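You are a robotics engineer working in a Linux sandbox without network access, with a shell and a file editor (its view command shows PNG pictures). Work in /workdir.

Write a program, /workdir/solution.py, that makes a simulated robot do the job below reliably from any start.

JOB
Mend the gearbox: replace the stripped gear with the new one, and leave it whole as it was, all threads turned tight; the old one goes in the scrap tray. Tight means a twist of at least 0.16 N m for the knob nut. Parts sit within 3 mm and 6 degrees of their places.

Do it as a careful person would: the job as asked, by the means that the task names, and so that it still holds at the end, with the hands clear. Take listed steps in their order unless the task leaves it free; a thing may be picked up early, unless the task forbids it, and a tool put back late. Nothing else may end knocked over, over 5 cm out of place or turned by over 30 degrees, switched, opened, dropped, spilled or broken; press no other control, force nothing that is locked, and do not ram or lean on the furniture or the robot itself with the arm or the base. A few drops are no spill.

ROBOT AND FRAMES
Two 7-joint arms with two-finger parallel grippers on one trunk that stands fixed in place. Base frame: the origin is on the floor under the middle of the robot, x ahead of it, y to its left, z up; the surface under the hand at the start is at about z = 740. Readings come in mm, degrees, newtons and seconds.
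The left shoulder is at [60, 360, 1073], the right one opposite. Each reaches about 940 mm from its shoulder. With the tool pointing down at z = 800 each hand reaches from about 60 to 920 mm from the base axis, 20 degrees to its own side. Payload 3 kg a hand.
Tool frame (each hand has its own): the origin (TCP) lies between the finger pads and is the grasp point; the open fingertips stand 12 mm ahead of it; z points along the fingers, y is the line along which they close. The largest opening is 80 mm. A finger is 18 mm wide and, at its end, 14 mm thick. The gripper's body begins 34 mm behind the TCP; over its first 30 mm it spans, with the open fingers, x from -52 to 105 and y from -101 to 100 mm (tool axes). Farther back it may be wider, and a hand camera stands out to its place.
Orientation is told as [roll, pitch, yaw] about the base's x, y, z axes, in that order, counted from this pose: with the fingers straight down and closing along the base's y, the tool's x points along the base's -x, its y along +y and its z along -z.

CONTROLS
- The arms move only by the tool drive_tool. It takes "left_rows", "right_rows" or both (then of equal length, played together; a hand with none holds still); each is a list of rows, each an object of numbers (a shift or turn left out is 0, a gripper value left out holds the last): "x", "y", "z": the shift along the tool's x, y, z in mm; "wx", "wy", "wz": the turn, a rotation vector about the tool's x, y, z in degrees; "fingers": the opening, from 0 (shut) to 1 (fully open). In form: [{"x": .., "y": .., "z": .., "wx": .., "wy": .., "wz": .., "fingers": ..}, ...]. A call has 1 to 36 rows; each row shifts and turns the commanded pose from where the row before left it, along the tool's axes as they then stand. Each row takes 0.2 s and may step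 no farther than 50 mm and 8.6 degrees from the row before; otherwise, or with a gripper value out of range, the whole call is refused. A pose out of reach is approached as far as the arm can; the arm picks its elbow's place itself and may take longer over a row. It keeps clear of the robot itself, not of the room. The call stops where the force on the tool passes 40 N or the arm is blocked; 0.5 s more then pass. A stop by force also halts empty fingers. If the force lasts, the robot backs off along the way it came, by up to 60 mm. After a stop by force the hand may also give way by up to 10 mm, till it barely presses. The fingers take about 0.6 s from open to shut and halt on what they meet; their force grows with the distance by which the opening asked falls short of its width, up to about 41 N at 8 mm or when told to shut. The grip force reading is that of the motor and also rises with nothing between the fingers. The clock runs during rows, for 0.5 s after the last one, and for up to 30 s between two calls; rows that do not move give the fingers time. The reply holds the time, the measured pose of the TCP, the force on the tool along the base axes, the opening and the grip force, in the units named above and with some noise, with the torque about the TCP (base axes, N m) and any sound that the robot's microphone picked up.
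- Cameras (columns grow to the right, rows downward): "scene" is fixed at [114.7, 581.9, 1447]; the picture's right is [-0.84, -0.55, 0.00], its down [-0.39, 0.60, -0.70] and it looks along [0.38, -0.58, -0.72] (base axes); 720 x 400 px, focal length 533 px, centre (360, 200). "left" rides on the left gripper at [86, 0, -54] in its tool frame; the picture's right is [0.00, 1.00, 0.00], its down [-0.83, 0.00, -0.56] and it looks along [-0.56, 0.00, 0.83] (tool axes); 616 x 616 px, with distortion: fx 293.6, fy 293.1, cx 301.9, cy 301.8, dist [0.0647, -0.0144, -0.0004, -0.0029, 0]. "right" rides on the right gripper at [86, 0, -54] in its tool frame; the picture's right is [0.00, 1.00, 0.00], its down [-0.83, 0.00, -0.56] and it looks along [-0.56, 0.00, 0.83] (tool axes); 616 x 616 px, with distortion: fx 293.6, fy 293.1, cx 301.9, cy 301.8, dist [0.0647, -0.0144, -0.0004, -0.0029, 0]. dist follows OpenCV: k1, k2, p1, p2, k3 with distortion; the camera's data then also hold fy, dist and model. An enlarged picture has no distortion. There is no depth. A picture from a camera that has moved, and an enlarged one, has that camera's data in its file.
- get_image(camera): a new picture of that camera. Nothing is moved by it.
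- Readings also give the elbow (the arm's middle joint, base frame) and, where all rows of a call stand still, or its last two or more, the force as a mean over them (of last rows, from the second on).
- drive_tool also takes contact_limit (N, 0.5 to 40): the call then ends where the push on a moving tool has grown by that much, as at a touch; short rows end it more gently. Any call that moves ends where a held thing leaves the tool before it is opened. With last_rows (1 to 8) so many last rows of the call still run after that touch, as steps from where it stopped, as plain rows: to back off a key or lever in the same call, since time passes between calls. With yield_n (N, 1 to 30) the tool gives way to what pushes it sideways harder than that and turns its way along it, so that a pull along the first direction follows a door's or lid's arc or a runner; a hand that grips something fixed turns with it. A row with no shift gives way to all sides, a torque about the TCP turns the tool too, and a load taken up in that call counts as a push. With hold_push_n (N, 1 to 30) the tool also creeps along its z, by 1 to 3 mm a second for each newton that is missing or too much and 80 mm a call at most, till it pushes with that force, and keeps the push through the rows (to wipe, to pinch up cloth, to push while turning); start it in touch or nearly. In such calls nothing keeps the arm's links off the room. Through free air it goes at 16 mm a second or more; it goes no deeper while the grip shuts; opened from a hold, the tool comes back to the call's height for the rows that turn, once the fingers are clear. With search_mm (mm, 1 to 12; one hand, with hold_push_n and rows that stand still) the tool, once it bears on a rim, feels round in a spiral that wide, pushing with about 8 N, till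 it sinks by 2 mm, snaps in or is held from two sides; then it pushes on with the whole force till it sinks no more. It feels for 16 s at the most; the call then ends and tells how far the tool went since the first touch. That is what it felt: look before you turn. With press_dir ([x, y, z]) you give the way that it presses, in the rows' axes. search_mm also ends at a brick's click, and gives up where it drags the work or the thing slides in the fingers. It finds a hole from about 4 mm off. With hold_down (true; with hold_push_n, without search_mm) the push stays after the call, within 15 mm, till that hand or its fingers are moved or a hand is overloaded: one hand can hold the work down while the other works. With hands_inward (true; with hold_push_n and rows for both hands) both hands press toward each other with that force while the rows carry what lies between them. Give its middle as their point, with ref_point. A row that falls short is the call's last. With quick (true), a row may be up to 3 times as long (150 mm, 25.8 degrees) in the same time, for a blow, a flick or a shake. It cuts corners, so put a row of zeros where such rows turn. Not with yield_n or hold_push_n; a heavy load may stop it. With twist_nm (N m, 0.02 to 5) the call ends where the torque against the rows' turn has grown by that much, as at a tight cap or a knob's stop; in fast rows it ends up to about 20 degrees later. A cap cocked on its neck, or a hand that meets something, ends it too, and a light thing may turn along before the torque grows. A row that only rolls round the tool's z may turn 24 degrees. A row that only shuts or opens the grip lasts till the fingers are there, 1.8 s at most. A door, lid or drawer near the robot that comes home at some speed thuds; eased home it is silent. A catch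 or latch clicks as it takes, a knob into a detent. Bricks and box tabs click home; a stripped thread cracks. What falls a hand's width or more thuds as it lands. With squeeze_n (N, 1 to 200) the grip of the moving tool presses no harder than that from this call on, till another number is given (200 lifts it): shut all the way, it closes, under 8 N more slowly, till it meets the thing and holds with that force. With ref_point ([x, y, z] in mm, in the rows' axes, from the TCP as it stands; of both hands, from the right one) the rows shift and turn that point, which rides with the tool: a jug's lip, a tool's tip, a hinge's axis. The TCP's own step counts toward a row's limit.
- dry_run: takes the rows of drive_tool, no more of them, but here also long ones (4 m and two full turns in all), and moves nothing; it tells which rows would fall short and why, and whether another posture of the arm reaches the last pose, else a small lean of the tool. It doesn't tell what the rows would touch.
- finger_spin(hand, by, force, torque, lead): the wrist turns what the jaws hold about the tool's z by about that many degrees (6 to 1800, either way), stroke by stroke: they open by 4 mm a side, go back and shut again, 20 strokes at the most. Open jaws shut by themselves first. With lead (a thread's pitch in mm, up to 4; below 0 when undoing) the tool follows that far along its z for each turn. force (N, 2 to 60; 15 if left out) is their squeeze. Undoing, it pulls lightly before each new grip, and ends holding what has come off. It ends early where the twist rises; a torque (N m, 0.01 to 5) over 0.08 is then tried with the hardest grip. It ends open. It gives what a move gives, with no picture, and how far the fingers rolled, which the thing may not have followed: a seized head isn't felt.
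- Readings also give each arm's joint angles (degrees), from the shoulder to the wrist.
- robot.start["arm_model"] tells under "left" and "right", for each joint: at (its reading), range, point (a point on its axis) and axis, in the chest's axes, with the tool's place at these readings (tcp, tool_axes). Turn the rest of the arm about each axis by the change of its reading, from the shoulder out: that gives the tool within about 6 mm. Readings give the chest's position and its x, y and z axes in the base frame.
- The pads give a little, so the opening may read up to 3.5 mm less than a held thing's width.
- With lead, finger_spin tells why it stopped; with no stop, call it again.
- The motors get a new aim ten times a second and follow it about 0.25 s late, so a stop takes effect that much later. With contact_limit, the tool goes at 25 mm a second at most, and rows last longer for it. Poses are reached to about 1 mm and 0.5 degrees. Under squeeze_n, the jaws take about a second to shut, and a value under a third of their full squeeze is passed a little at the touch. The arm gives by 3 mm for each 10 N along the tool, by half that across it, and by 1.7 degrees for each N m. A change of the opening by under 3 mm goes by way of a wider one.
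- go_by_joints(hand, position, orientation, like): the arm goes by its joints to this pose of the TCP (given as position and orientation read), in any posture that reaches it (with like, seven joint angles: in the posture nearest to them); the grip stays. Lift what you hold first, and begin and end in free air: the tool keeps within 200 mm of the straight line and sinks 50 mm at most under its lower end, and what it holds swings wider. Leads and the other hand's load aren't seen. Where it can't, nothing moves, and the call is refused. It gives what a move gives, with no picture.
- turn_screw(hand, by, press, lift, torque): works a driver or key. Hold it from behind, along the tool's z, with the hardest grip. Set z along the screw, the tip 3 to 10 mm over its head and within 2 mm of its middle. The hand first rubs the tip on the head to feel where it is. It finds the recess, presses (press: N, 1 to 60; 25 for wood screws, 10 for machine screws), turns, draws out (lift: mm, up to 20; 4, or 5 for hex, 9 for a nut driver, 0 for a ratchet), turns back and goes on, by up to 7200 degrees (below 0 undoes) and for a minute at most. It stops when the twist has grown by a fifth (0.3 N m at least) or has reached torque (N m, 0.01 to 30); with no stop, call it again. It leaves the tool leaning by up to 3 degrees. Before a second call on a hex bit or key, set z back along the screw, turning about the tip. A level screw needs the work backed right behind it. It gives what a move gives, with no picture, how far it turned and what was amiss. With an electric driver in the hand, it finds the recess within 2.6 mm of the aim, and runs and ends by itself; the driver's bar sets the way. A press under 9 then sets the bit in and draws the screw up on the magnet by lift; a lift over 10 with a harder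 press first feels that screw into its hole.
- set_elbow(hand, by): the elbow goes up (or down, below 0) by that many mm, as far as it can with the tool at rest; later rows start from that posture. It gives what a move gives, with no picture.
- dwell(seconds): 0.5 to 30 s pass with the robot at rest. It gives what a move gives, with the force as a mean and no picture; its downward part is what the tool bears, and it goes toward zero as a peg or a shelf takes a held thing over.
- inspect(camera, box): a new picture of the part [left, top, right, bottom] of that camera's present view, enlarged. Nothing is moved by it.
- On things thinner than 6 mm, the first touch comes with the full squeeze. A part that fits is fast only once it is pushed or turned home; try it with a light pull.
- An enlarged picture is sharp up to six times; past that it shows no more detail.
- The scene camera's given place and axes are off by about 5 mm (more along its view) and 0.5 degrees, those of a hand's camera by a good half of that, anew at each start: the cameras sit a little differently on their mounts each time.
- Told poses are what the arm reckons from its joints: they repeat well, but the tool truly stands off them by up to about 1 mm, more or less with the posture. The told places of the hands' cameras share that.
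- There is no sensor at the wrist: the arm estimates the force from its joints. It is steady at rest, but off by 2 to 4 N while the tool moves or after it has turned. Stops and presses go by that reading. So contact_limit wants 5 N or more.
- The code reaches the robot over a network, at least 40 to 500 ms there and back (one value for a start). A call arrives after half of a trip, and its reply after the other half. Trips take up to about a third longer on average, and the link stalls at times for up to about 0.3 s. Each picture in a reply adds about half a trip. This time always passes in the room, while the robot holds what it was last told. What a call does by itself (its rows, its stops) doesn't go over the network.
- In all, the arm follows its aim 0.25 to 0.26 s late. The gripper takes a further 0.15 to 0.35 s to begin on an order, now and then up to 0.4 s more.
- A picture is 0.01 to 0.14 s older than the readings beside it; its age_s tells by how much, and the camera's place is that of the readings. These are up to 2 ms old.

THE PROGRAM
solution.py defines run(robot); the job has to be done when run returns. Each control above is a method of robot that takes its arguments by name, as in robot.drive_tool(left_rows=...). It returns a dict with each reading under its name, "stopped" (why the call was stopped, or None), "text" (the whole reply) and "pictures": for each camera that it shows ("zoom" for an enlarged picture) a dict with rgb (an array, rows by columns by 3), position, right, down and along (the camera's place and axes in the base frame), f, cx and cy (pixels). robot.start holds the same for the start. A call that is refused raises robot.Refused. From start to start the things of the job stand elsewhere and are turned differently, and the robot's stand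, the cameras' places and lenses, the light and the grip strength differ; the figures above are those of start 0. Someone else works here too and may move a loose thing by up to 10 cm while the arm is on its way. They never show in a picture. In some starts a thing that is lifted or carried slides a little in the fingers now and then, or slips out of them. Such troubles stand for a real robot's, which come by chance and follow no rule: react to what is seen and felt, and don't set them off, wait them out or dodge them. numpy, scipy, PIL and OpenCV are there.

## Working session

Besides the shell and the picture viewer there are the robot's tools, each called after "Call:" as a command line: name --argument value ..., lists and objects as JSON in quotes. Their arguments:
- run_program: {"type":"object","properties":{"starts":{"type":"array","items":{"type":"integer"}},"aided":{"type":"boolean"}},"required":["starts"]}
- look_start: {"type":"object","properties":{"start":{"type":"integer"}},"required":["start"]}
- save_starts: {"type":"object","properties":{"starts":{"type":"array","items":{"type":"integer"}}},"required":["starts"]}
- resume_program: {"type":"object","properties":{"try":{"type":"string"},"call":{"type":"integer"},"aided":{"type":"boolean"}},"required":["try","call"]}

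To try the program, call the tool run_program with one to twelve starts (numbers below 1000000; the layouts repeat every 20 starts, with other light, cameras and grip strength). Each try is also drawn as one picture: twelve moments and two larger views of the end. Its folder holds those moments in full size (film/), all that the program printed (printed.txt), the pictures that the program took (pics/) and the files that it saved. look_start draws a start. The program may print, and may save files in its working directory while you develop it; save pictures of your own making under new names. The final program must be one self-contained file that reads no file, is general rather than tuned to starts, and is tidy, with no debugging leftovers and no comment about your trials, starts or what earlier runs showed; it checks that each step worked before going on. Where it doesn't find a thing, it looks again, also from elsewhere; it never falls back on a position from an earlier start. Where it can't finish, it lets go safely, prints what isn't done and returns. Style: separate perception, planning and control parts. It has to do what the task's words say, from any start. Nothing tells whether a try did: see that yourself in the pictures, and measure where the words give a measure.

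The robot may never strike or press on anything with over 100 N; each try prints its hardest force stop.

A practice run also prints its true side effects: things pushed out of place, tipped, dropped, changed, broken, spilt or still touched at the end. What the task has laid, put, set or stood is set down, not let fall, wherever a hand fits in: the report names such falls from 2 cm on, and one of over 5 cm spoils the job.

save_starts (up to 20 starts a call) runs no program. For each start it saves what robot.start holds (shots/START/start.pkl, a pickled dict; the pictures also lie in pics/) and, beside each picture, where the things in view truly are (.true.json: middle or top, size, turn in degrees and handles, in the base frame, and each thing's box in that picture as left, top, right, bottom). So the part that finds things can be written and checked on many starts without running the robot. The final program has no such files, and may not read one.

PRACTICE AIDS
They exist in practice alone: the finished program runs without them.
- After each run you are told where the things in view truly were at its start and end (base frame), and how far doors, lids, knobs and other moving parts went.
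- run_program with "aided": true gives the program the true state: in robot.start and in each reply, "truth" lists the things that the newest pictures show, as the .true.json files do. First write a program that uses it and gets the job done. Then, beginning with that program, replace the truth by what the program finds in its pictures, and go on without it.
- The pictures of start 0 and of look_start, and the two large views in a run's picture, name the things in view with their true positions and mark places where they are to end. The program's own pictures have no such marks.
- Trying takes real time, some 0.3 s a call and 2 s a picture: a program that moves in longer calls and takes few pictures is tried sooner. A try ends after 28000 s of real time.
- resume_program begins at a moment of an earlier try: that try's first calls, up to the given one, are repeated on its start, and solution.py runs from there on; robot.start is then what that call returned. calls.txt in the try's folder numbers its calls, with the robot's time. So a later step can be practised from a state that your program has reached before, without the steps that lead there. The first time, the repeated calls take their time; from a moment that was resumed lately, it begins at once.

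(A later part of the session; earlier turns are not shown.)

```bash
cd /workdir; cat src/70_job.py
```

```text
# ======================================================================================
# Skills: looking, taking, putting and screwing, each with its check
# ======================================================================================

HIGH = 1080.0
RIGHT_REST = hand_pose((400, -480, HIGH), 0.0)
OVERVIEWS = [hand_pose((x, y, HIGH), 0.0) for x, y in ((400, 100), (430, 380), (480, -120), (560, 120))]
HOVER = 32.0                  # over a grasp, for the look before it
STROKE = 190.0                # of the wrist between two grips on a nut
STROKE_LEAD = STROKE / 360 * THREAD_PITCH
SPINNING_GRIP = NUT.grip_width - 3.5
SPINNING_GAP = NUT.grip_width + 12
TIGHT = 0.20                  # N m; the margin over the job's 0.16 covers the reading's noise
SNUG = 0.28                   # N m; what a nut is turned to where the fingers can


class Mechanic:
    def __init__(self, robot):
        self.arm, self.idle_arm = Arm(robot, "left"), Arm(robot, "right")
        self.eye = Eye(robot, self.arm)
        self.bench = Bench()
        self.load = None          # the thing in the hand
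        self.grip = None          # its pose in the tool's axes
        self.lost = None          # a thing that has fallen and not been seen since

    # ---- getting about

    def travel(self, target, opening=None):
        """Up, across and down, clear of all that is known to stand on the table."""
        widest = max(self.arm.opening, opening or 0)
        height = self.bench.travel_height(self.arm.pose, target, widest, self.load, self.grip)
        self.arm.go(at_height(self.arm.pose, height))
        self.arm.go(at_height(target, height), opening)
        self.arm.go(target)

    def rise(self, height):
        self.arm.go(shifted(self.arm.pose, UP * height))

    # ---- looking

    def find_gearbox(self):
        """Finds the gearbox by its cover, and measures it and the camera's mount by its nuts."""
        for arm, rest in ((self.idle_arm, RIGHT_REST), (self.arm, OVERVIEWS[0])):
            arm.go(at_height(arm.pose, max(arm.pose[2, 3], HIGH)))
            arm.go(rest)
        for overview in OVERVIEWS:
            self.arm.go(overview)
            view = self.eye.wide_view()
            cover = self.eye.spot(COVER, view, TABLE_HEIGHT + BOARD_THICKNESS + COVER_SEAT.height)
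            if cover is not None:
                break
        else:
            raise Trouble("the gearbox was not found")
        self.bench.note_gearbox(shifted(cover, -UP * COVER_SEAT.height))
        self.eye.balance_colours(view, self.bench.gearbox)
        first, second = self.eye.calibrate(self._sight_nuts(), np.ptp(COVER_SEAT.places))
        yaw = np.degrees(np.arctan2(*(second - first)[1::-1]))
        self.bench.note_gearbox(level_pose((first + second) / 2 - UP * (NUT_SEATS[0].height + NUT.shape.height), yaw))

    def _sight_nuts(self):
        sightings = []
        for viewpoint in self.bench.calibration_poses():
            self.arm.go(viewpoint)
            for index, nut in enumerate(self.bench.nuts):
                found, view = self.eye.examine(NUT, [nut.pose], 10, LEVEL)
                if found is not None:
                    sightings.append((view, index, apply(found, UP * NUT.shape.height)))
        self.arm.go(self.bench.lookout(self.bench.gearbox[:3, 3], 180))
        if min(sum(index == wanted for _, index, _ in sightings) for wanted in (0, 1)) < 3:
            raise Trouble("the knob nuts were not seen on the gearbox")
        return sightings

    def survey(self):
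        """Finds the other things, the bare parts of the board and the leaflet."""
        bench, views = self.bench, []
        for district in bench.districts():
            self.arm.go(bench.lookout(district))
            views.append(self.eye.wide_view())
            for thing in (bench.new_gear, bench.tray, bench.rails):
                if thing.pose is None:
                    thing.pose = self.eye.spot(thing.kind, views[-1], bench.level, 2)
        bench.bare = self.eye.bare_board(views, bench.level)
        foot = self.eye.leaflet_foot(views, bench.gearbox)
        if foot is not None:
            bench.note_leaflet(foot)
        for thing in (bench.new_gear, bench.tray):
            if thing.pose is None:
                self.seek(thing)

    def see(self, thing, reach=4.0, freedom=FREE):
        """Tells whether a thing is where it was last seen, and notes its exact pose."""
        covers = [(self.load.kind.shape, self.arm.pose @ self.grip)] if self.load else []
        found, _ = self.eye.examine(thing.kind, [thing.pose], reach, freedom, covers)
        if found is not None:
            thing.pose = found
        return found is not None

    def seek(self, thing):
        """Looks for a thing, first round its last place and then all over the board."""
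        last_place = [] if thing.pose is None else [thing.pose[:3, 3]]
        for district in last_place + self.bench.districts():
            found = self._search_round(district, thing)
            if found is not None:
                thing.pose, thing.astray = found, False
                return
        raise Trouble(f"the {thing.name} was not found")

    def _search_round(self, district, thing):
        """Looks for a thing that stands on the board, then for one that lies anyhow."""
        bench, kind, views = self.bench, thing.kind, []
        twins = [other.pose for other in bench.others(thing) if other.kind.shape is kind.shape]
        for lookout in bench.lookouts_round(district, 210):
            self.travel(lookout, None if self.load else FULL_OPENING)
            views.append(self.eye.wide_view())
            found = self.eye.spot(kind, views[-1], bench.level, taken=twins)
            if found is not None and bench.stands_on_board(kind, found):
                return found
        patches = self.eye.patches(kind, views, bench.level, twins) if kind.blank else []
        for middle, long_axis in patches[:3]:
            views = []
            for lookout in bench.lookouts_round(middle, 160):
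                self.travel(lookout)
                views.append(self.eye.close_view([middle], kind.shape.radius + 25))
            found = self.eye.make_out(kind, middle, long_axis, views)
            if found is not None and all(distance(found, twin) > 8 for twin in twins):
                return found
        return None

    def see_load(self):
        """Measures how the load now sits in the fingers."""
        found = self.eye.in_hand(self.load.kind, self.arm.pose @ self.grip)
        if found is None:
            raise Mishap("it does not sit properly in the fingers")
        self.load.pose = found
        self.grip = inv(self.arm.pose) @ found

    def measure_seat(self, thing):
        """The exact pose of a part's seat, or None; the gearbox has some play in its brackets."""
        seat, gearbox = thing.seat, self.bench.gearbox
        covers = [(other.kind.shape, other.pose) for other in self.bench.others(thing, self.bench.housing)
                  if other.kind.teeth and flat_distance(other.pose, gearbox) < 50]
        pins = []
        for place in seat.places:
            guess, views = gearbox @ pose((place, 0, seat.height)), []
            for viewpoint in self.bench.pin_viewpoints(guess[:3, 3]):
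                self.travel(viewpoint)
                views.append(self.eye.pin_view(seat.pin, guess))
            pins.append(self.eye.locate_pin(seat.pin, guess, views, covers))
            if pins[-1] is None:
                return None
        yaw = yaw_of(gearbox) if len(pins) == 1 else np.degrees(np.arctan2(*(pins[1] - pins[0])[1::-1]))
        return level_pose(np.mean(pins, 0), yaw)

    # ---- taking

    def persist(self, step, thing):
        """Does a step with a thing; after a mishap it empties the hand and begins again."""
        for _ in range(7):
            try:
                self.empty_hand()
                step(thing)
                return
            except Mishap as mishap:
                print(f"{thing.name}: {mishap}; trying again")
        raise Trouble(f"the {thing.name} could not be handled")

    def empty_hand(self):
        """Sets the load down on the board; if it has slipped out, expects it underneath."""
        if self.load is None:
            return
        if self.arm.held_width is None:
            below = at_height(self.arm.pose @ self.grip, self.bench.level)
            self.load.pose = level_pose(below[:3, 3], yaw_of(below))
        else:
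            tool = self.bench.righting(self.load, self.grip)
            if tool is None:
                raise Trouble(f"there is no free place for the {self.load.name}")
            self.travel(shifted(tool, UP * 30))
            self.arm.feel_to(tool, 3.0, 6.0)
            self.load.pose = self.arm.pose @ self.grip
        self.load.astray = True
        self._let_go()

    def take(self, thing):
        """Ends holding a thing by its top; one that cannot be held so is first stood up elsewhere."""
        for _ in range(12):
            if thing.astray:
                self.seek(thing)
            plan, opening = self.bench.grasp, working_opening(thing.kind)
            if plan(thing) is None:
                plan, opening = self.bench.girth_grasp, girth_opening(thing.kind)
            if not self._hover_over(thing, plan, opening):
                continue
            if self.bench.is_on_stud(thing):
                self.unscrew(thing)
                return
            if self._close_on(thing, plan, opening):
                self._lift(thing)
                if plan == self.bench.grasp:
                    return
                self.empty_hand()
        raise Trouble(f"the {thing.name} could not be taken")

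    def _hover_over(self, thing, plan, opening):
        """Goes over a thing, and tells whether it still lies there."""
        expected, grasp = thing.pose, plan(thing)
        if grasp is None:
            raise Trouble(f"the hand has no room to take the {thing.name}")
        self.travel(shifted(grasp, UP * HOVER), opening)
        thing.astray = not self.see(thing)
        return not thing.astray and distance(thing.pose, expected) < 3

    def _close_on(self, thing, plan, opening):
        """Goes down round a thing and grips it, unless it has been moved meanwhile."""
        expected, grasp = thing.pose, plan(thing)
        if grasp is None:
            return False
        if norm(turn_between(self.arm.pose, grasp)) > 5:
            self.travel(shifted(grasp, UP * HOVER))
        if self.arm.feel_to(grasp, 5.0, 10.0) and self.see(thing) and distance(thing.pose, expected) < 2.5:
            self.arm.settle(at_height(shifted(grasp, thing.pose[:3, 3] - expected[:3, 3]), grasp[2, 3]), 0.5)
            self.arm.close()
            if self.arm.held_width and self.arm.opening < opening - 10:
                self.load, self.grip = thing, inv(self.arm.pose) @ thing.pose
                return True
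            self.arm.open(opening)
        self.arm.go(shifted(grasp, UP * HOVER))
        return False

    def _lift(self, thing):
        """Draws the load straight up; if it binds, it is eased by a slight twist."""
        goal = shifted(self.arm.pose, UP * 26)
        for twist in (0, 2, -2):
            if self.arm.feel_to(turned(goal, turn(z=twist if thing.kind.teeth else 0)), 5.0, 10.0):
                self.see_load()
                return
        self._let_go()
        raise Mishap("it does not come free")

    # ---- putting

    def _let_go(self):
        self.load = None
        self.arm.open(min(self.arm.opening + 18, FULL_OPENING))
        self.rise(HOVER)

    def _plan_placing(self, places):
        tool = self.bench.placing(self.load, self.grip, places)
        if tool is None:
            raise Mishap("held like this, the hand has no room to put it down")
        return tool

    def _lower_onto(self, place):
        """Lowers the load from just over a place, and tells whether it has come to stand there."""
        self.see_load()
        hinge = unspun(self.load.pose)[:3, :3].T
        tool = shifted(turned(self.arm.pose, hinge, self.load.pose[:3, 3]), place[:3, 3] - self.load.pose[:3, 3])
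        overhang = max(self.bench.level + 1.8 - lowest_point(finger_boxes(self.arm.opening), tool), 0.0)
        tool = shifted(tool, UP * overhang)
        for _ in range(2):
            self.arm.feel_to(shifted(tool, -0.6 * UP), 3.0, 6.0)
            if self.arm.pose[2, 3] - tool[2, 3] < 2.5:
                break
        self.see_load()
        return self.load.pose[2, 3] - place[2, 3] < 3 + overhang

    def park(self, thing):
        """Takes a part off the gearbox and sets it down beside it."""
        self.take(thing)
        places = self.bench.parking_places(thing)
        for _ in range(3):
            tool = self._plan_placing(places)
            place = tool @ self.grip
            self.travel(shifted(tool, UP * 22))
            if self._lower_onto(place):
                self._let_go()
                thing.astray = not self.see(thing)
                return
            places = [entry for entry in places if distance(entry[1], place) > 60]
        raise Trouble(f"there is no free place for the {thing.name}")

    def scrap(self, gear):
        """Takes a gear and lays it in the scrap tray."""
        self.take(gear)
        bench = self.bench
        for _ in range(5):
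            expected = bench.tray.pose
            tool = self._plan_placing(bench.tray_places())
            place = tool @ self.grip
            self.travel(shifted(tool, UP * 36))
            if not self.see(bench.tray, 6.0, LEVEL):
                self.seek(bench.tray)
            elif flat_distance(bench.tray.pose, expected) < 5 and self._lower_onto(place):
                self._let_go()
                self.check_scrapped(gear)
                return
        raise Trouble(f"the {gear.name} could not be laid in the tray")

    def check_scrapped(self, gear):
        for thing, freedom in ((self.bench.tray, LEVEL), (gear, FREE)):
            if not self.see(thing, 6.0, freedom):
                self.seek(thing)
        if not self.bench.is_in_tray(gear):
            raise Mishap("it does not lie in the tray")

    def _bring_over_seat(self, thing):
        """Takes a part and carries it to just over its pins; returns the measured seat."""
        seat = None if thing.astray else self.measure_seat(thing)
        self.take(thing)
        seat = self.measure_seat(thing) if seat is None else seat
        if seat is None:
            raise Trouble(f"the place for the {thing.name} was not seen in the gearbox")
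        tool = self._plan_placing([(0.0, seat)])
        if thing.kind is NUT:
            tool = turned(tool, turn(z=EASY_YAW + STROKE / 2 - hand_yaw(tool)), seat[:3, 3])
        self.travel(shifted(tool, UP * (thing.seat.pin.height + 13)))
        return seat

    def _align(self, goal):
        """Brings the load to a pose by sight, coming down on it in ever smaller steps."""
        for height, tolerance in ((4.0, 0.3), (1.0, 0.3), (0.5, 0.35), (0.0, 0.45), (0.0, 0.55), (0.0, 0.7)):
            self.see_load()
            now = unspun(self.load.pose) if self.load.kind.teeth else self.load.pose
            wanted = pose(goal[:3, 3]) if self.load.kind.teeth else goal
            ends = [(-self.load.kind.shape.radius, 0, 0), (self.load.kind.shape.radius, 0, 0)]
            miss = np.abs(apply(now, ends) - apply(wanted, ends)).max(0)
            if norm(miss[:2]) < tolerance and miss[2] < 1.8 and tilt_of(now) < 1.2:
                return
            tool = shifted(wanted, UP * height) @ inv(now) @ self.arm.pose
            self.arm.follow(poses_between(self.arm.pose, tool, 4.0, 2.0), rests=1, contact_limit=10)

    def fit(self, thing):
        """Slides a gear or the cover down over its pins, and lets go only once it is seated."""
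        seat = self._bring_over_seat(thing)
        entry = thing.seat.pin.height + 2.0
        for offset in [(0.0, 0.0)] * 2 + list(circle(0.9, corners=6)):
            self._align(shifted(seat, (*offset, entry)))
            if self._push_home(seat):
                self._let_go()
                thing.astray = not self.see(thing)
                if thing.astray or not self.bench.is_seated(thing):
                    raise Mishap("it has not stayed on its seat")
                return
            self.arm.feel_to(shifted(self.arm.pose, UP * (seat[2, 3] + entry + 6 - thing.pose[2, 3])), 5.0, 15.0)
        raise Mishap("it does not slide onto its seat")

    def _push_home(self, seat):
        """Presses the load lightly down; where it catches on a pin or a tooth, wiggles it."""
        thing, stalls = self.load, 0
        gap = thing.pose[2, 3] - seat[2, 3]
        while stalls < 2:
            self.arm.feel_to(shifted(self.arm.pose, -UP * (gap + 0.7)), 2.2, 6.0)
            self.see_load()
            before, gap = gap, thing.pose[2, 3] - seat[2, 3]
            if gap < 1.3:
                return True
            stalls += before - gap < 1.5
            self.arm.follow(wiggle(self.arm.pose, thing.pose[:3, 3], thing.kind.shape.radius, min(gap, 2.5)))
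            self.see_load()
            gap = thing.pose[2, 3] - seat[2, 3]
        return False

    # ---- screwing

    def _aim_at(self, nut, yaw):
        """Looks at a nut on its stud, and gives the pose that grips it on its axis."""
        if not self.see(nut, 3.0, LEVEL):
            raise Mishap("it is no longer on its stud")
        return hand_pose(nut.pose[:3, 3] + UP * (NUT.grip_heights[0] + FINGER_REACH), yaw)

    def _rise_of(self, nut):
        return nut.pose[2, 3] - nut.seat.pose(self.bench.gearbox)[2, 3]

    def unscrew(self, nut):
        """Turns a nut off its stud, and ends holding it."""
        yaw = EASY_YAW - STROKE / 2
        nut.pose = pose(nut.pose[:3, 3])
        hold = self._aim_at(nut, yaw)
        needed = (THREAD_LENGTH - max(self._rise_of(nut) - 1, 0)) / STROKE_LEAD
        self.arm.go(shifted(hold, UP * HOVER), SPINNING_GAP)
        if not self.arm.feel_to(hold, 5.0, 10.0):
            raise Mishap("the fingers met something on the way down")
        for stroke in range(1, int(needed) + 9):
            self.arm.roll(-STROKE, 0 if stroke == 1 else SPINNING_GRIP, -STROKE_LEAD, start=self._aim_at(nut, yaw))
            nut.pose = shifted(nut.pose, UP * STROKE_LEAD)
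            if stroke > needed and self._comes_free(nut):
                return
            self.arm.roll(STROKE, SPINNING_GAP)
        raise Trouble("a knob nut does not come off its stud")

    def _comes_free(self, nut):
        """Lifts the gripped nut a little; it is free if the cover under it stays down."""
        cover, hold = self.bench.cover, self.arm.pose
        end = (nut.seat.places[0], 0, 0)
        if not self.see(cover):
            raise Trouble("the cover was not seen under the knob nut")
        before = cover.pose
        self.arm.follow(poses_between(hold, shifted(hold, UP * 4.5), 1.6, 2.0), rests=1)
        free = (self.arm.pose[2, 3] - hold[2, 3] > 2.5 and self.see(cover)
                and norm(apply(cover.pose, end) - apply(before, end)) < 1.6)
        cover.pose = before
        if free:
            self.load, self.grip = nut, inv(hold) @ nut.pose
            self.arm.close()
            self._lift(nut)
        else:
            self.arm.follow(poses_between(self.arm.pose, shifted(self.arm.pose, -UP * 4.5), 1.6, 2.0))
        return free

    def screw_on(self, nut):
        """Starts a nut on its stud, runs it down and turns it tight."""
        yaw = EASY_YAW + STROKE / 2
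        self._start_thread(nut)
        for stroke in range(18):
            hold = self._aim_at(nut, yaw)
            nearly_down = (stroke + 2) * STROKE_LEAD > THREAD_LENGTH
            if self._rise_of(nut) < STROKE_LEAD * (2 if nearly_down else 1):
                self._tighten(nut, yaw)
                return
            if stroke > 3 and self._rise_of(nut) > THREAD_LENGTH - 1:
                break
            self.arm.roll(STROKE, SPINNING_GRIP, STROKE_LEAD, start=hold)
            self.arm.roll(hand_yaw(self.arm.pose) - yaw, SPINNING_GAP)
        raise Mishap("its thread has not caught")

    def _start_thread(self, nut):
        """Sets the nut on the stud's end and gives it a first turn under a light push."""
        seat = self._bring_over_seat(nut)
        self._align(shifted(seat, UP * (nut.seat.pin.height + 2.0)))
        start = shifted(self.arm.pose, UP * (seat[2, 3] + THREAD_LENGTH - 1.0 - nut.pose[2, 3]))
        first_turn = [shifted(turned(start, turn(z=-angle), nut.pose[:3, 3]), -UP * angle / 180)
                      for angle in np.arange(0, 130, ROW_TWIST)]
        self.arm.follow(poses_between(self.arm.pose, start, 1.5, 2.0) + first_turn)
        self.load, self.arm.held_width = None, None
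        nut.pose = pose(seat[:3, 3] + UP * THREAD_LENGTH)
        self.arm.open(SPINNING_GAP)
        self.arm.go(self._aim_at(nut, EASY_YAW + STROKE / 2))

    def _tighten(self, nut, yaw):
        """Turns slowly until the twist rises, and measures the twist that the nut then bears."""
        twist = 0.0
        for _ in range(10):
            enough = TIGHT if twist >= TIGHT else SNUG
            self.arm.roll(STROKE, 0, STROKE_LEAD, 6.0, self._aim_at(nut, yaw), twist_nm=SNUG)
            twist = self.arm.twist_and_release(6.0, SPINNING_GAP)
            if twist >= enough and self.see(nut, 3.0, LEVEL) and self.bench.is_seated(nut):
                print(f"knob nut: tight at {twist:.2f} N m")
                self.rise(HOVER)
                return
            self.arm.roll(hand_yaw(self.arm.pose) - yaw, SPINNING_GAP)
        raise Trouble("a knob nut does not get tight")

    # ---- ending

    def check_work(self):
        bench = self.bench
        self.travel(bench.lookout(bench.tray.pose[:3, 3], 130), FULL_OPENING)
        try:
            self.check_scrapped(bench.old_gear)
        except Mishap:
            self.persist(self.scrap, bench.old_gear)
        self.travel(bench.lookout(bench.gearbox[:3, 3], 170), FULL_OPENING)
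        for thing in (bench.cover, *bench.nuts):
            if not (self.see(thing) and bench.is_seated(thing)):
                raise Trouble(f"the {thing.name} was not seen in its place")

    def withdraw(self):
        """Sets down what is still in the hand, and takes the hand clear."""
        try:
            self.empty_hand()
        except Mishap:
            self.empty_hand()
        self.arm.open(min(self.arm.opening + 12, FULL_OPENING))
        self.arm.go(at_height(self.arm.pose, HIGH - 40))


# ======================================================================================
# The job
# ======================================================================================

def run(robot):
    mechanic = Mechanic(robot)
    bench = mechanic.bench

    def handle(step, thing):
        return lambda: mechanic.persist(step, thing)

    steps = [
        ("find the gearbox", mechanic.find_gearbox),
        ("find the new gear and the scrap tray", mechanic.survey),
        ("take off the first knob nut", handle(mechanic.park, bench.nuts[0])),
        ("take off the second knob nut", handle(mechanic.park, bench.nuts[1])),
        ("take off the cover", handle(mechanic.park, bench.cover)),
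        ("take out the orange gear", handle(mechanic.park, bench.orange_gear)),
        ("lay the stripped gear in the scrap tray", handle(mechanic.scrap, bench.old_gear)),
        ("fit the new gear", handle(mechanic.fit, bench.new_gear)),
        ("put the orange gear back", handle(mechanic.fit, bench.orange_gear)),
        ("put the cover back", handle(mechanic.fit, bench.cover)),
        ("screw the first knob nut tight", handle(mechanic.screw_on, bench.nuts[0])),
        ("screw the second knob nut tight", handle(mechanic.screw_on, bench.nuts[1])),
        ("check the finished work", mechanic.check_work),
    ]
    try:
        while steps:
            steps[0][1]()
            del steps[0]
        print("The gearbox is mended, and the stripped gear lies in the scrap tray.")
    except (Trouble, robot.Refused) as trouble:
        print(f"Stopped: {trouble}. Not done: {'; '.join(name for name, _ in steps)}.")
    try:
        mechanic.withdraw()
    except (Trouble, Mishap, robot.Refused) as trouble:
        print(f"The hand could not be taken clear: {trouble}.")
```

```bash
cd /workdir; cat src/50_plan.py src/60_arm.py
```

```text
# ======================================================================================
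# Planning: where the hand has room
# ======================================================================================

SHOULDER = np.array([60.0, 360.0])
WRIST = (0.0, 0.0, -250.0)    # in tool axes
EASY_REACH = (360.0, 760.0)   # of the wrist from the shoulder, seen from above
AMPLE_ROOM = 9.0
TRAVEL_ROOM = 12.0
HAND_TURNS = span(120, 15)
HAND_LEANS = (0, 4, -4, 8, -8, 14, -14, 20, -20)
STEEP_LEANS = np.arange(-32.0, 57.0, 4.0)


def gap_to(boxes, points):
    """The least distance between some boxes and some points."""
    gaps = [norm(np.maximum(np.maximum(low - points, points - high), 0), axis=1) for low, high in boxes]
    return np.min(gaps, initial=100.0)


def lowest_point(boxes, tool):
    return min(apply(tool, grid(*box.T))[:, 2].min() for box in boxes)


def strain(tool):
    """What a pose costs in twist of the wrist and stretch of the arm, weighed as mm of room."""
    reach = norm(apply(tool, WRIST)[:2] - SHOULDER)
    twist = abs(hand_yaw(tool) - EASY_YAW)
    return twist / 90 + max(twist - 110, 0) / 5 + abs(reach - np.clip(reach, *EASY_REACH)) / 8


def wiggle(tool, pivot, radius, depth):
    """Poses that stir and twist a part of this radius a little, while they press it down by depth."""
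    path = []
    for share in np.linspace(0, 1, 17)[1:]:
        angle, size = 4 * np.pi * share, min(4 * share, 0.75, 4 - 4 * share)
        twisted = turned(tool, turn(z=np.degrees(1.1 / radius) * np.sin(angle / 2)), pivot)
        path.append(shifted(twisted, (size * np.cos(angle), size * np.sin(angle), -depth * min(2 * share, 1))))
    return path


def working_opening(kind):
    return kind.grip_width + 18


def girth_opening(kind):
    return 2 * kind.shape.half[1] + 16


class Bench:
    """What is known of the things on the table, and the plans that follow from it."""

    def __init__(self):
        self.housing = Thing("gearbox", HOUSING)
        self.nuts = [Thing("knob nut", NUT, seat) for seat in NUT_SEATS]
        self.cover = Thing("cover", COVER, COVER_SEAT)
        self.orange_gear = Thing("orange gear", ORANGE_GEAR, ORANGE_SEAT)
        self.old_gear = Thing("stripped gear", OLD_GEAR, MIDDLE_SEAT)
        self.new_gear = Thing("new gear", NEW_GEAR, MIDDLE_SEAT)
        self.blue_gear = Thing("blue gear", BLUE_GEAR)
        self.tray = Thing("scrap tray", TRAY)
        self.rails = Thing("cover rest", RAILS)
        self.things = [self.housing, *self.nuts, self.cover, self.orange_gear, self.old_gear,
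                       self.new_gear, self.blue_gear, self.tray, self.rails]
        self.leaflet = np.empty((0, 3))
        self.bare = None

    @property
    def gearbox(self):
        return self.housing.pose

    @property
    def level(self):
        """The height of the board."""
        return self.gearbox[2, 3]

    def note_gearbox(self, gearbox):
        """Enters the gearbox, still whole, at this pose."""
        self.housing.pose = gearbox
        self.blue_gear.pose = gearbox @ BLUE_GEAR_PLACE
        for thing in (*self.nuts, self.cover, self.orange_gear, self.old_gear):
            thing.pose = thing.seat.pose(gearbox)

    def note_leaflet(self, foot):
        points = grid([-3.0], span(400, 8), np.arange(0, LEAFLET_HEIGHT, 6))
        points[:, 0] += LEAFLET_LEAN * points[:, 2]
        self.leaflet = apply(foot, points)

    def others(self, *without):
        return [thing for thing in self.things if thing not in without and thing.pose is not None]

    def is_seated(self, thing):
        seat = thing.seat.pose(self.gearbox)
        return (flat_distance(thing.pose, seat) < 3.5 and abs(thing.pose[2, 3] - seat[2, 3]) < 2.0
                and tilt_of(thing.pose) < 4.0)

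    def is_on_stud(self, thing):
        return (thing.kind is NUT and flat_distance(thing.pose, thing.seat.pose(self.gearbox)) < 4
                and tilt_of(thing.pose) < 6)

    def stands_on_board(self, kind, frame):
        return abs(frame[2, 3] - self.level) < 3.5 * kind.detail

    def is_in_tray(self, thing):
        x, y, z = apply(inv(self.tray.pose), thing.pose[:3, 3])
        return bool((np.abs([x, y]) < TRAY.shape.half - thing.kind.shape.radius).all()) and z < TRAY_FLOOR + 6

    def obstacles(self, without):
        return np.vstack([self.leaflet] + [apply(thing.pose, thing.kind.shape.skin)
                                           for thing in self.others(without)])

    @staticmethod
    def _near(points, tool):
        """The points within the hand's sweep, in tool axes."""
        return apply(inv(tool), points[norm(points[:, :2] - tool[:2, 3], axis=1) < 170])

    def _roomiest(self, options, without, opening, floor=-np.inf):
        """Of options (cost, tool pose), the pose with most room for its cost, or None."""
        points = self.obstacles(without)
        fingers = finger_boxes(opening)
        best, best_merit = None, -np.inf
        for cost, tool in sorted(options, key=lambda option: option[0]):
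            if AMPLE_ROOM - cost <= best_merit:
                break
            room = min(8 * (lowest_point(fingers, tool) - floor), lowest_point(BODY_BOXES, tool) - self.level)
            if room > 1:
                near = self._near(points, tool)
                room = min(room, 4 * gap_to(fingers, near), gap_to(BODY_BOXES, near), AMPLE_ROOM)
            if room > 1 and room - cost > best_merit:
                best, best_merit = tool, room - cost
        return best

    def _floor_under(self, thing):
        return min(self.level, apply(thing.pose, thing.kind.shape.skin)[:, 2].min() + 1)

    def grasp(self, thing):
        """The tool's pose for taking a thing by its top, as it is held for the work; or None."""
        kind = thing.kind
        if tilt_of(thing.pose) > 50:
            return None
        base = pose(thing.pose[:3, 3]) if tilt_of(thing.pose) < 3 else unspun(thing.pose)
        if kind.teeth:
            stances = grid(EASY_YAW + HAND_TURNS, HAND_LEANS)
        else:
            stances = grid(yaw_of(inv(base) @ thing.pose) + np.array([0, 180]), [0])
        options = []
        for rank, height in enumerate(kind.grip_heights):
            for yaw, lean in stances:
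                hand = hand_pose((0, 0, 0), yaw, lean)
                tool = base @ shifted(hand, UP * (height - lowest_point(finger_boxes(0), hand)))
                options.append((strain(tool) + 0.8 * abs(lean) ** 0.5 + 1.5 * rank, tool))
        return self._roomiest(options, thing, working_opening(kind), self._floor_under(thing))

    def girth_grasp(self, thing):
        """The tool's pose for taking a toppled or hemmed-in part across its width; or None.

        The hand leans so that, by leaning the other way, it can set the part down more upright.
        """
        shape = thing.kind.shape
        square_to = thing.pose[:3, 2 if thing.kind.teeth else 0]
        uprights = np.array([hand_pose((0, 0, 0), 0.0, lean)[2, :3] for lean in STEEP_LEANS[2:-2]])
        options = []
        for yaw, lean in grid(EASY_YAW + span(150, 10), STEEP_LEANS):
            hand = hand_pose(apply(thing.pose, shape.middle), yaw, lean)
            skew = hand[:3, 1] @ square_to
            if abs(skew) < 0.45:
                hand = turned(hand, swing(hand[:3, 1], hand[:3, 1] - skew * square_to))
                tilt_left = np.degrees(np.arccos(min(max(uprights @ hand[:3, :3].T @ thing.pose[:3, 2]), 1.0)))
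                farthest_back = FINGER_REACH - 3.5 + abs(hand[:3, 2] @ thing.pose[:3, 2]) * shape.thickness / 2
                options += [(strain(hand) + tilt_left / 2.5 + abs(lean) / 30 + back / 3, hand @ pose((0, 0, -back)))
                            for back in np.linspace(0, farthest_back, 8)]
        return self._roomiest(options, None, girth_opening(thing.kind), self._floor_under(thing))

    def placing(self, thing, grip, places):
        """The tool's pose that puts a thing, held at grip, at the best of some (cost, pose); or None."""
        options = []
        for cost, place in places:
            tool = place @ inv(grip)
            twists = EASY_YAW + HAND_TURNS - hand_yaw(tool) if thing.kind.teeth else [0.0]
            tools = [turned(tool, turn(z=twist), place[:3, 3]) for twist in twists]
            options += [(cost + strain(each), each) for each in tools]
        return self._roomiest(options, thing, working_opening(thing.kind))

    def righting(self, thing, grip):
        """The tool's pose that sets a part, however it is held, on the board as upright as can be."""
        options = []
        places = self.board_places(thing)[:24]
        for yaw, lean in grid(EASY_YAW + span(90, 30), STEEP_LEANS):
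            hand = hand_pose((0, 0, 0), yaw, lean)
            lowest = min(apply(hand @ grip, thing.kind.shape.skin)[:, 2].min(), lowest_point(finger_boxes(0), hand) - 1.5)
            tools = [(cost, shifted(hand, place[:3, 3] - UP * lowest)) for cost, place in places]
            options += [(cost + strain(tool) + tilt_of(hand @ grip) / 2.5, tool) for cost, tool in tools]
        return self._roomiest(options, thing, girth_opening(thing.kind))

    def board_places(self, thing):
        """Free places on the board for a part, as (cost, pose), the nearest to its seat first."""
        home = thing.seat.pose(self.gearbox)
        taken = cKDTree(self.obstacles(thing)[:, :2])
        places = []
        for spot in grid(span(330, 15), span(180, 15), [0.0]):
            place = self.gearbox @ pose(spot)
            outline = apply(place, thing.kind.shape.skin[::4])
            if self.bare[map_cells(outline)].min() > 14:
                elbow_room = taken.query(outline[:, :2])[0].min()
                if elbow_room > 20:
                    way = flat_distance(place, home) + 1.3 * abs(spot[1])
                    places.append((way / 80 + max(45 - elbow_room, 0) / 10, place))
        return sorted(places, key=lambda entry: entry[0])[:150]

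    def parking_places(self, thing):
        """Free places for a part, as (cost, pose); the cover has its rails."""
        places = self.board_places(thing)
        if thing is self.cover and self.rails.pose is not None:
            for spot in grid(span(27, 9), span(10, 5), [RAILS.shape.height]):
                rest = self.rails.pose @ pose(spot)
                if self._is_free(thing.kind.shape, rest, thing):
                    places += [(norm(spot[:2] / [30, 10]) - 5, place) for place in spun(rest, 360, 2)]
        return places

    def _is_free(self, shape, place, thing):
        box = np.array([[*-shape.half, 0], [*shape.half, shape.height]])
        return all(gap_to([box], apply(inv(place) @ other.pose, other.kind.shape.skin)) > 5
                   for other in self.others(thing, self.rails))

    def tray_places(self):
        return [(norm(spot[:2]) / 25, self.tray.pose @ pose(spot))
                for spot in grid(span(30, 10), span(14, 7), [TRAY_FLOOR])]

    def travel_height(self, start, end, opening, load, grip):
        """The lowest height at which the hand and its load pass freely from one pose to another."""
        boxes = [*BODY_BOXES, *finger_boxes(opening)]
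        if load is not None:
            held = apply(grip, load.kind.shape.skin)
            boxes.append(np.array([held.min(0), held.max(0)]))
        points = self.obstacles(load)
        path = [start, *poses_between(start, end, 15.0, 8.0)]
        height = max(start[2, 3], end[2, 3])
        for tool in path:
            while gap_to(boxes, self._near(points, at_height(tool, height))) < TRAVEL_ROOM:
                height += 4
        return height

    def calibration_poses(self):
        """Poses that show the knob nuts from well-spread directions."""
        stances = (((0, 30, 140), 90, 0), ((-45, 0, 150), 0, 24), ((-45, 0, 140), 0, 0),
                   ((-70, 0, 150), 0, -22), ((0, -30, 140), -90, 0))
        return [self.gearbox @ hand_pose(*stance) for stance in stances]

    def lookout(self, point, height=250.0):
        """A pose within easy reach from which the camera looks down on a point's surroundings."""
        tool = hand_pose((*point[:2], self.level + height), EASY_YAW)
        offset = apply(tool, (0.4 * height - 65, 0, 0))[:2] - SHOULDER
        tool[:2, 3] = SHOULDER + offset * np.clip(norm(offset), *EASY_REACH) / norm(offset)
        return tool

    def lookouts_round(self, point, height):
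        """Three poses from which the camera sees a point's surroundings from different sides."""
        middle = self.lookout(point, height)
        ring = [shifted(middle, (x, y, 0)) for y, x in circle(0.36 * height, corners=3)]
        while min(gap_to(BODY_BOXES, self._near(self.leaflet, tool)) for tool in ring) < 2 * TRAVEL_ROOM:
            ring = [shifted(tool, (-10, 0, 0)) for tool in ring]
        return ring

    def districts(self):
        """Points that, with their surroundings, make up the board."""
        return [self.gearbox[:3, 3] + (0, offset, 0) for offset in (-200, 20, 240)]

    def pin_viewpoints(self, place):
        """Two poses that show a pin in the gearbox from either side."""
        above = hand_pose((*place[:2], self.level + 112), EASY_YAW)
        return [above @ pose((-30, side, 0)) for side in (-40, 40)]


# ======================================================================================
# Control: one arm and its fingers
# ======================================================================================

ROWS_PER_CALL = 36
ROW_TWIST = 8.0               # degrees a row may turn; a pure roll may go faster
ROW_ROLL = 23.8


class Arm:
    def __init__(self, robot, side):
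        self.robot, self.side = robot, side
        self.held_width = None
        self._read(robot.start)

    def _read(self, reply):
        tilt = Rotation.from_euler("xyz", reply[f"{self.side}_orientation"], degrees=True).as_matrix()
        self.pose = turned(hand_pose(reply[f"{self.side}_position"], 0.0), tilt)
        self.opening = reply[f"{self.side}_gripper_width"]
        self.torque = reply[f"{self.side}_ft_torque"][2]

    def _drive(self, rows, **limits):
        """Plays the rows, and tells whether they ran to their end."""
        for first in range(0, len(rows), ROWS_PER_CALL):
            reply = self.robot.drive_tool(**{f"{self.side}_rows": rows[first:first + ROWS_PER_CALL]}, **limits)
            self._read(reply)
            if self.held_width and (self.opening < 0.6 * self.held_width or "left the tool" in str(reply["stopped"])):
                self.held_width = None
                raise Mishap("it slipped out of the fingers")
            if reply["stopped"]:
                return False
        return True

    def _rows(self, path):
        rows = []
        for start, end in zip([self.pose, *path], path):
            step = [*apply(inv(start), end[:3, 3]), *turn_between(start, end)]
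            rows.append(dict(zip(("x", "y", "z", "wx", "wy", "wz"), map(float, step))))
        return rows

    @staticmethod
    def _fingers(opening):
        return {"fingers": float(opening / FULL_OPENING)}

    def follow(self, path, rests=0, **limits):
        """Goes through the poses, and tells whether it got through without a stop."""
        return self._drive(self._rows(path) + [{"z": 0.0}] * rests, **limits)

    def go(self, target, opening=None):
        """Goes straight to a pose through free air."""
        for attempt in range(4):
            if opening is None and distance(self.pose, target) < 2 and norm(turn_between(self.pose, target)) < 1:
                return
            rows = self._rows(poses_between(self.pose, target, 28 if self.held_width else 42, ROW_TWIST))
            if opening is not None:
                rows[0].update(self._fingers(opening))
                opening = None
            self._drive(rows + [{"z": 0.0}], **({"contact_limit": 12} if attempt else {}))
        if distance(self.pose, target) > 6:
            raise Trouble(f"the {self.side} hand did not get to {np.round(target[:3, 3]).tolist()}")

    def feel_to(self, target, step=4.0, force=8.0):
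        """Goes slowly to a pose, and tells whether it got there without meeting anything."""
        return self.follow(poses_between(self.pose, target, step, 4.0), contact_limit=force)

    def settle(self, target, tolerance=0.35):
        """Takes out the last fraction of a millimetre."""
        for _ in range(4):
            if flat_distance(self.pose, target) < tolerance and distance(self.pose, target) < 2 * tolerance:
                return
            self.follow(poses_between(self.pose, target, 4.0, 2.0))

    def _set_fingers(self, opening):
        """Fingers that scrape on something are halted; they get a little more room and try again."""
        for _ in range(3):
            if self._drive([self._fingers(opening)]):
                return
            self.follow([shifted(self.pose, 0.8 * UP)])
        raise Trouble("the fingers are blocked")

    def close(self):
        self._set_fingers(0)
        self.held_width = self.opening if self.opening > 3 else None

    def open(self, opening):
        self.held_width = None
        self._set_fingers(opening)

    def roll(self, degrees, opening, sink=0.0, pace=ROW_ROLL, start=None, **limits):
        """From a pose near by, sets the fingers and rolls the wrist, clockwise as seen from above."""
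        count = int(abs(degrees) / pace) + 1
        rows = [] if start is None else self._rows(poses_between(self.pose, start, 4.0, ROW_TWIST))
        rows += [self._fingers(opening)] + [{"wz": degrees / count, "z": sink / count}] * count
        return self._drive(rows, **limits)

    def twist_and_release(self, degrees, opening):
        """Rolls a little further and lets go; returns the twist that was let go, free of drift."""
        self._drive([{"wz": degrees}])
        loaded = self.torque
        self.open(opening)
        return loaded - self.torque
```

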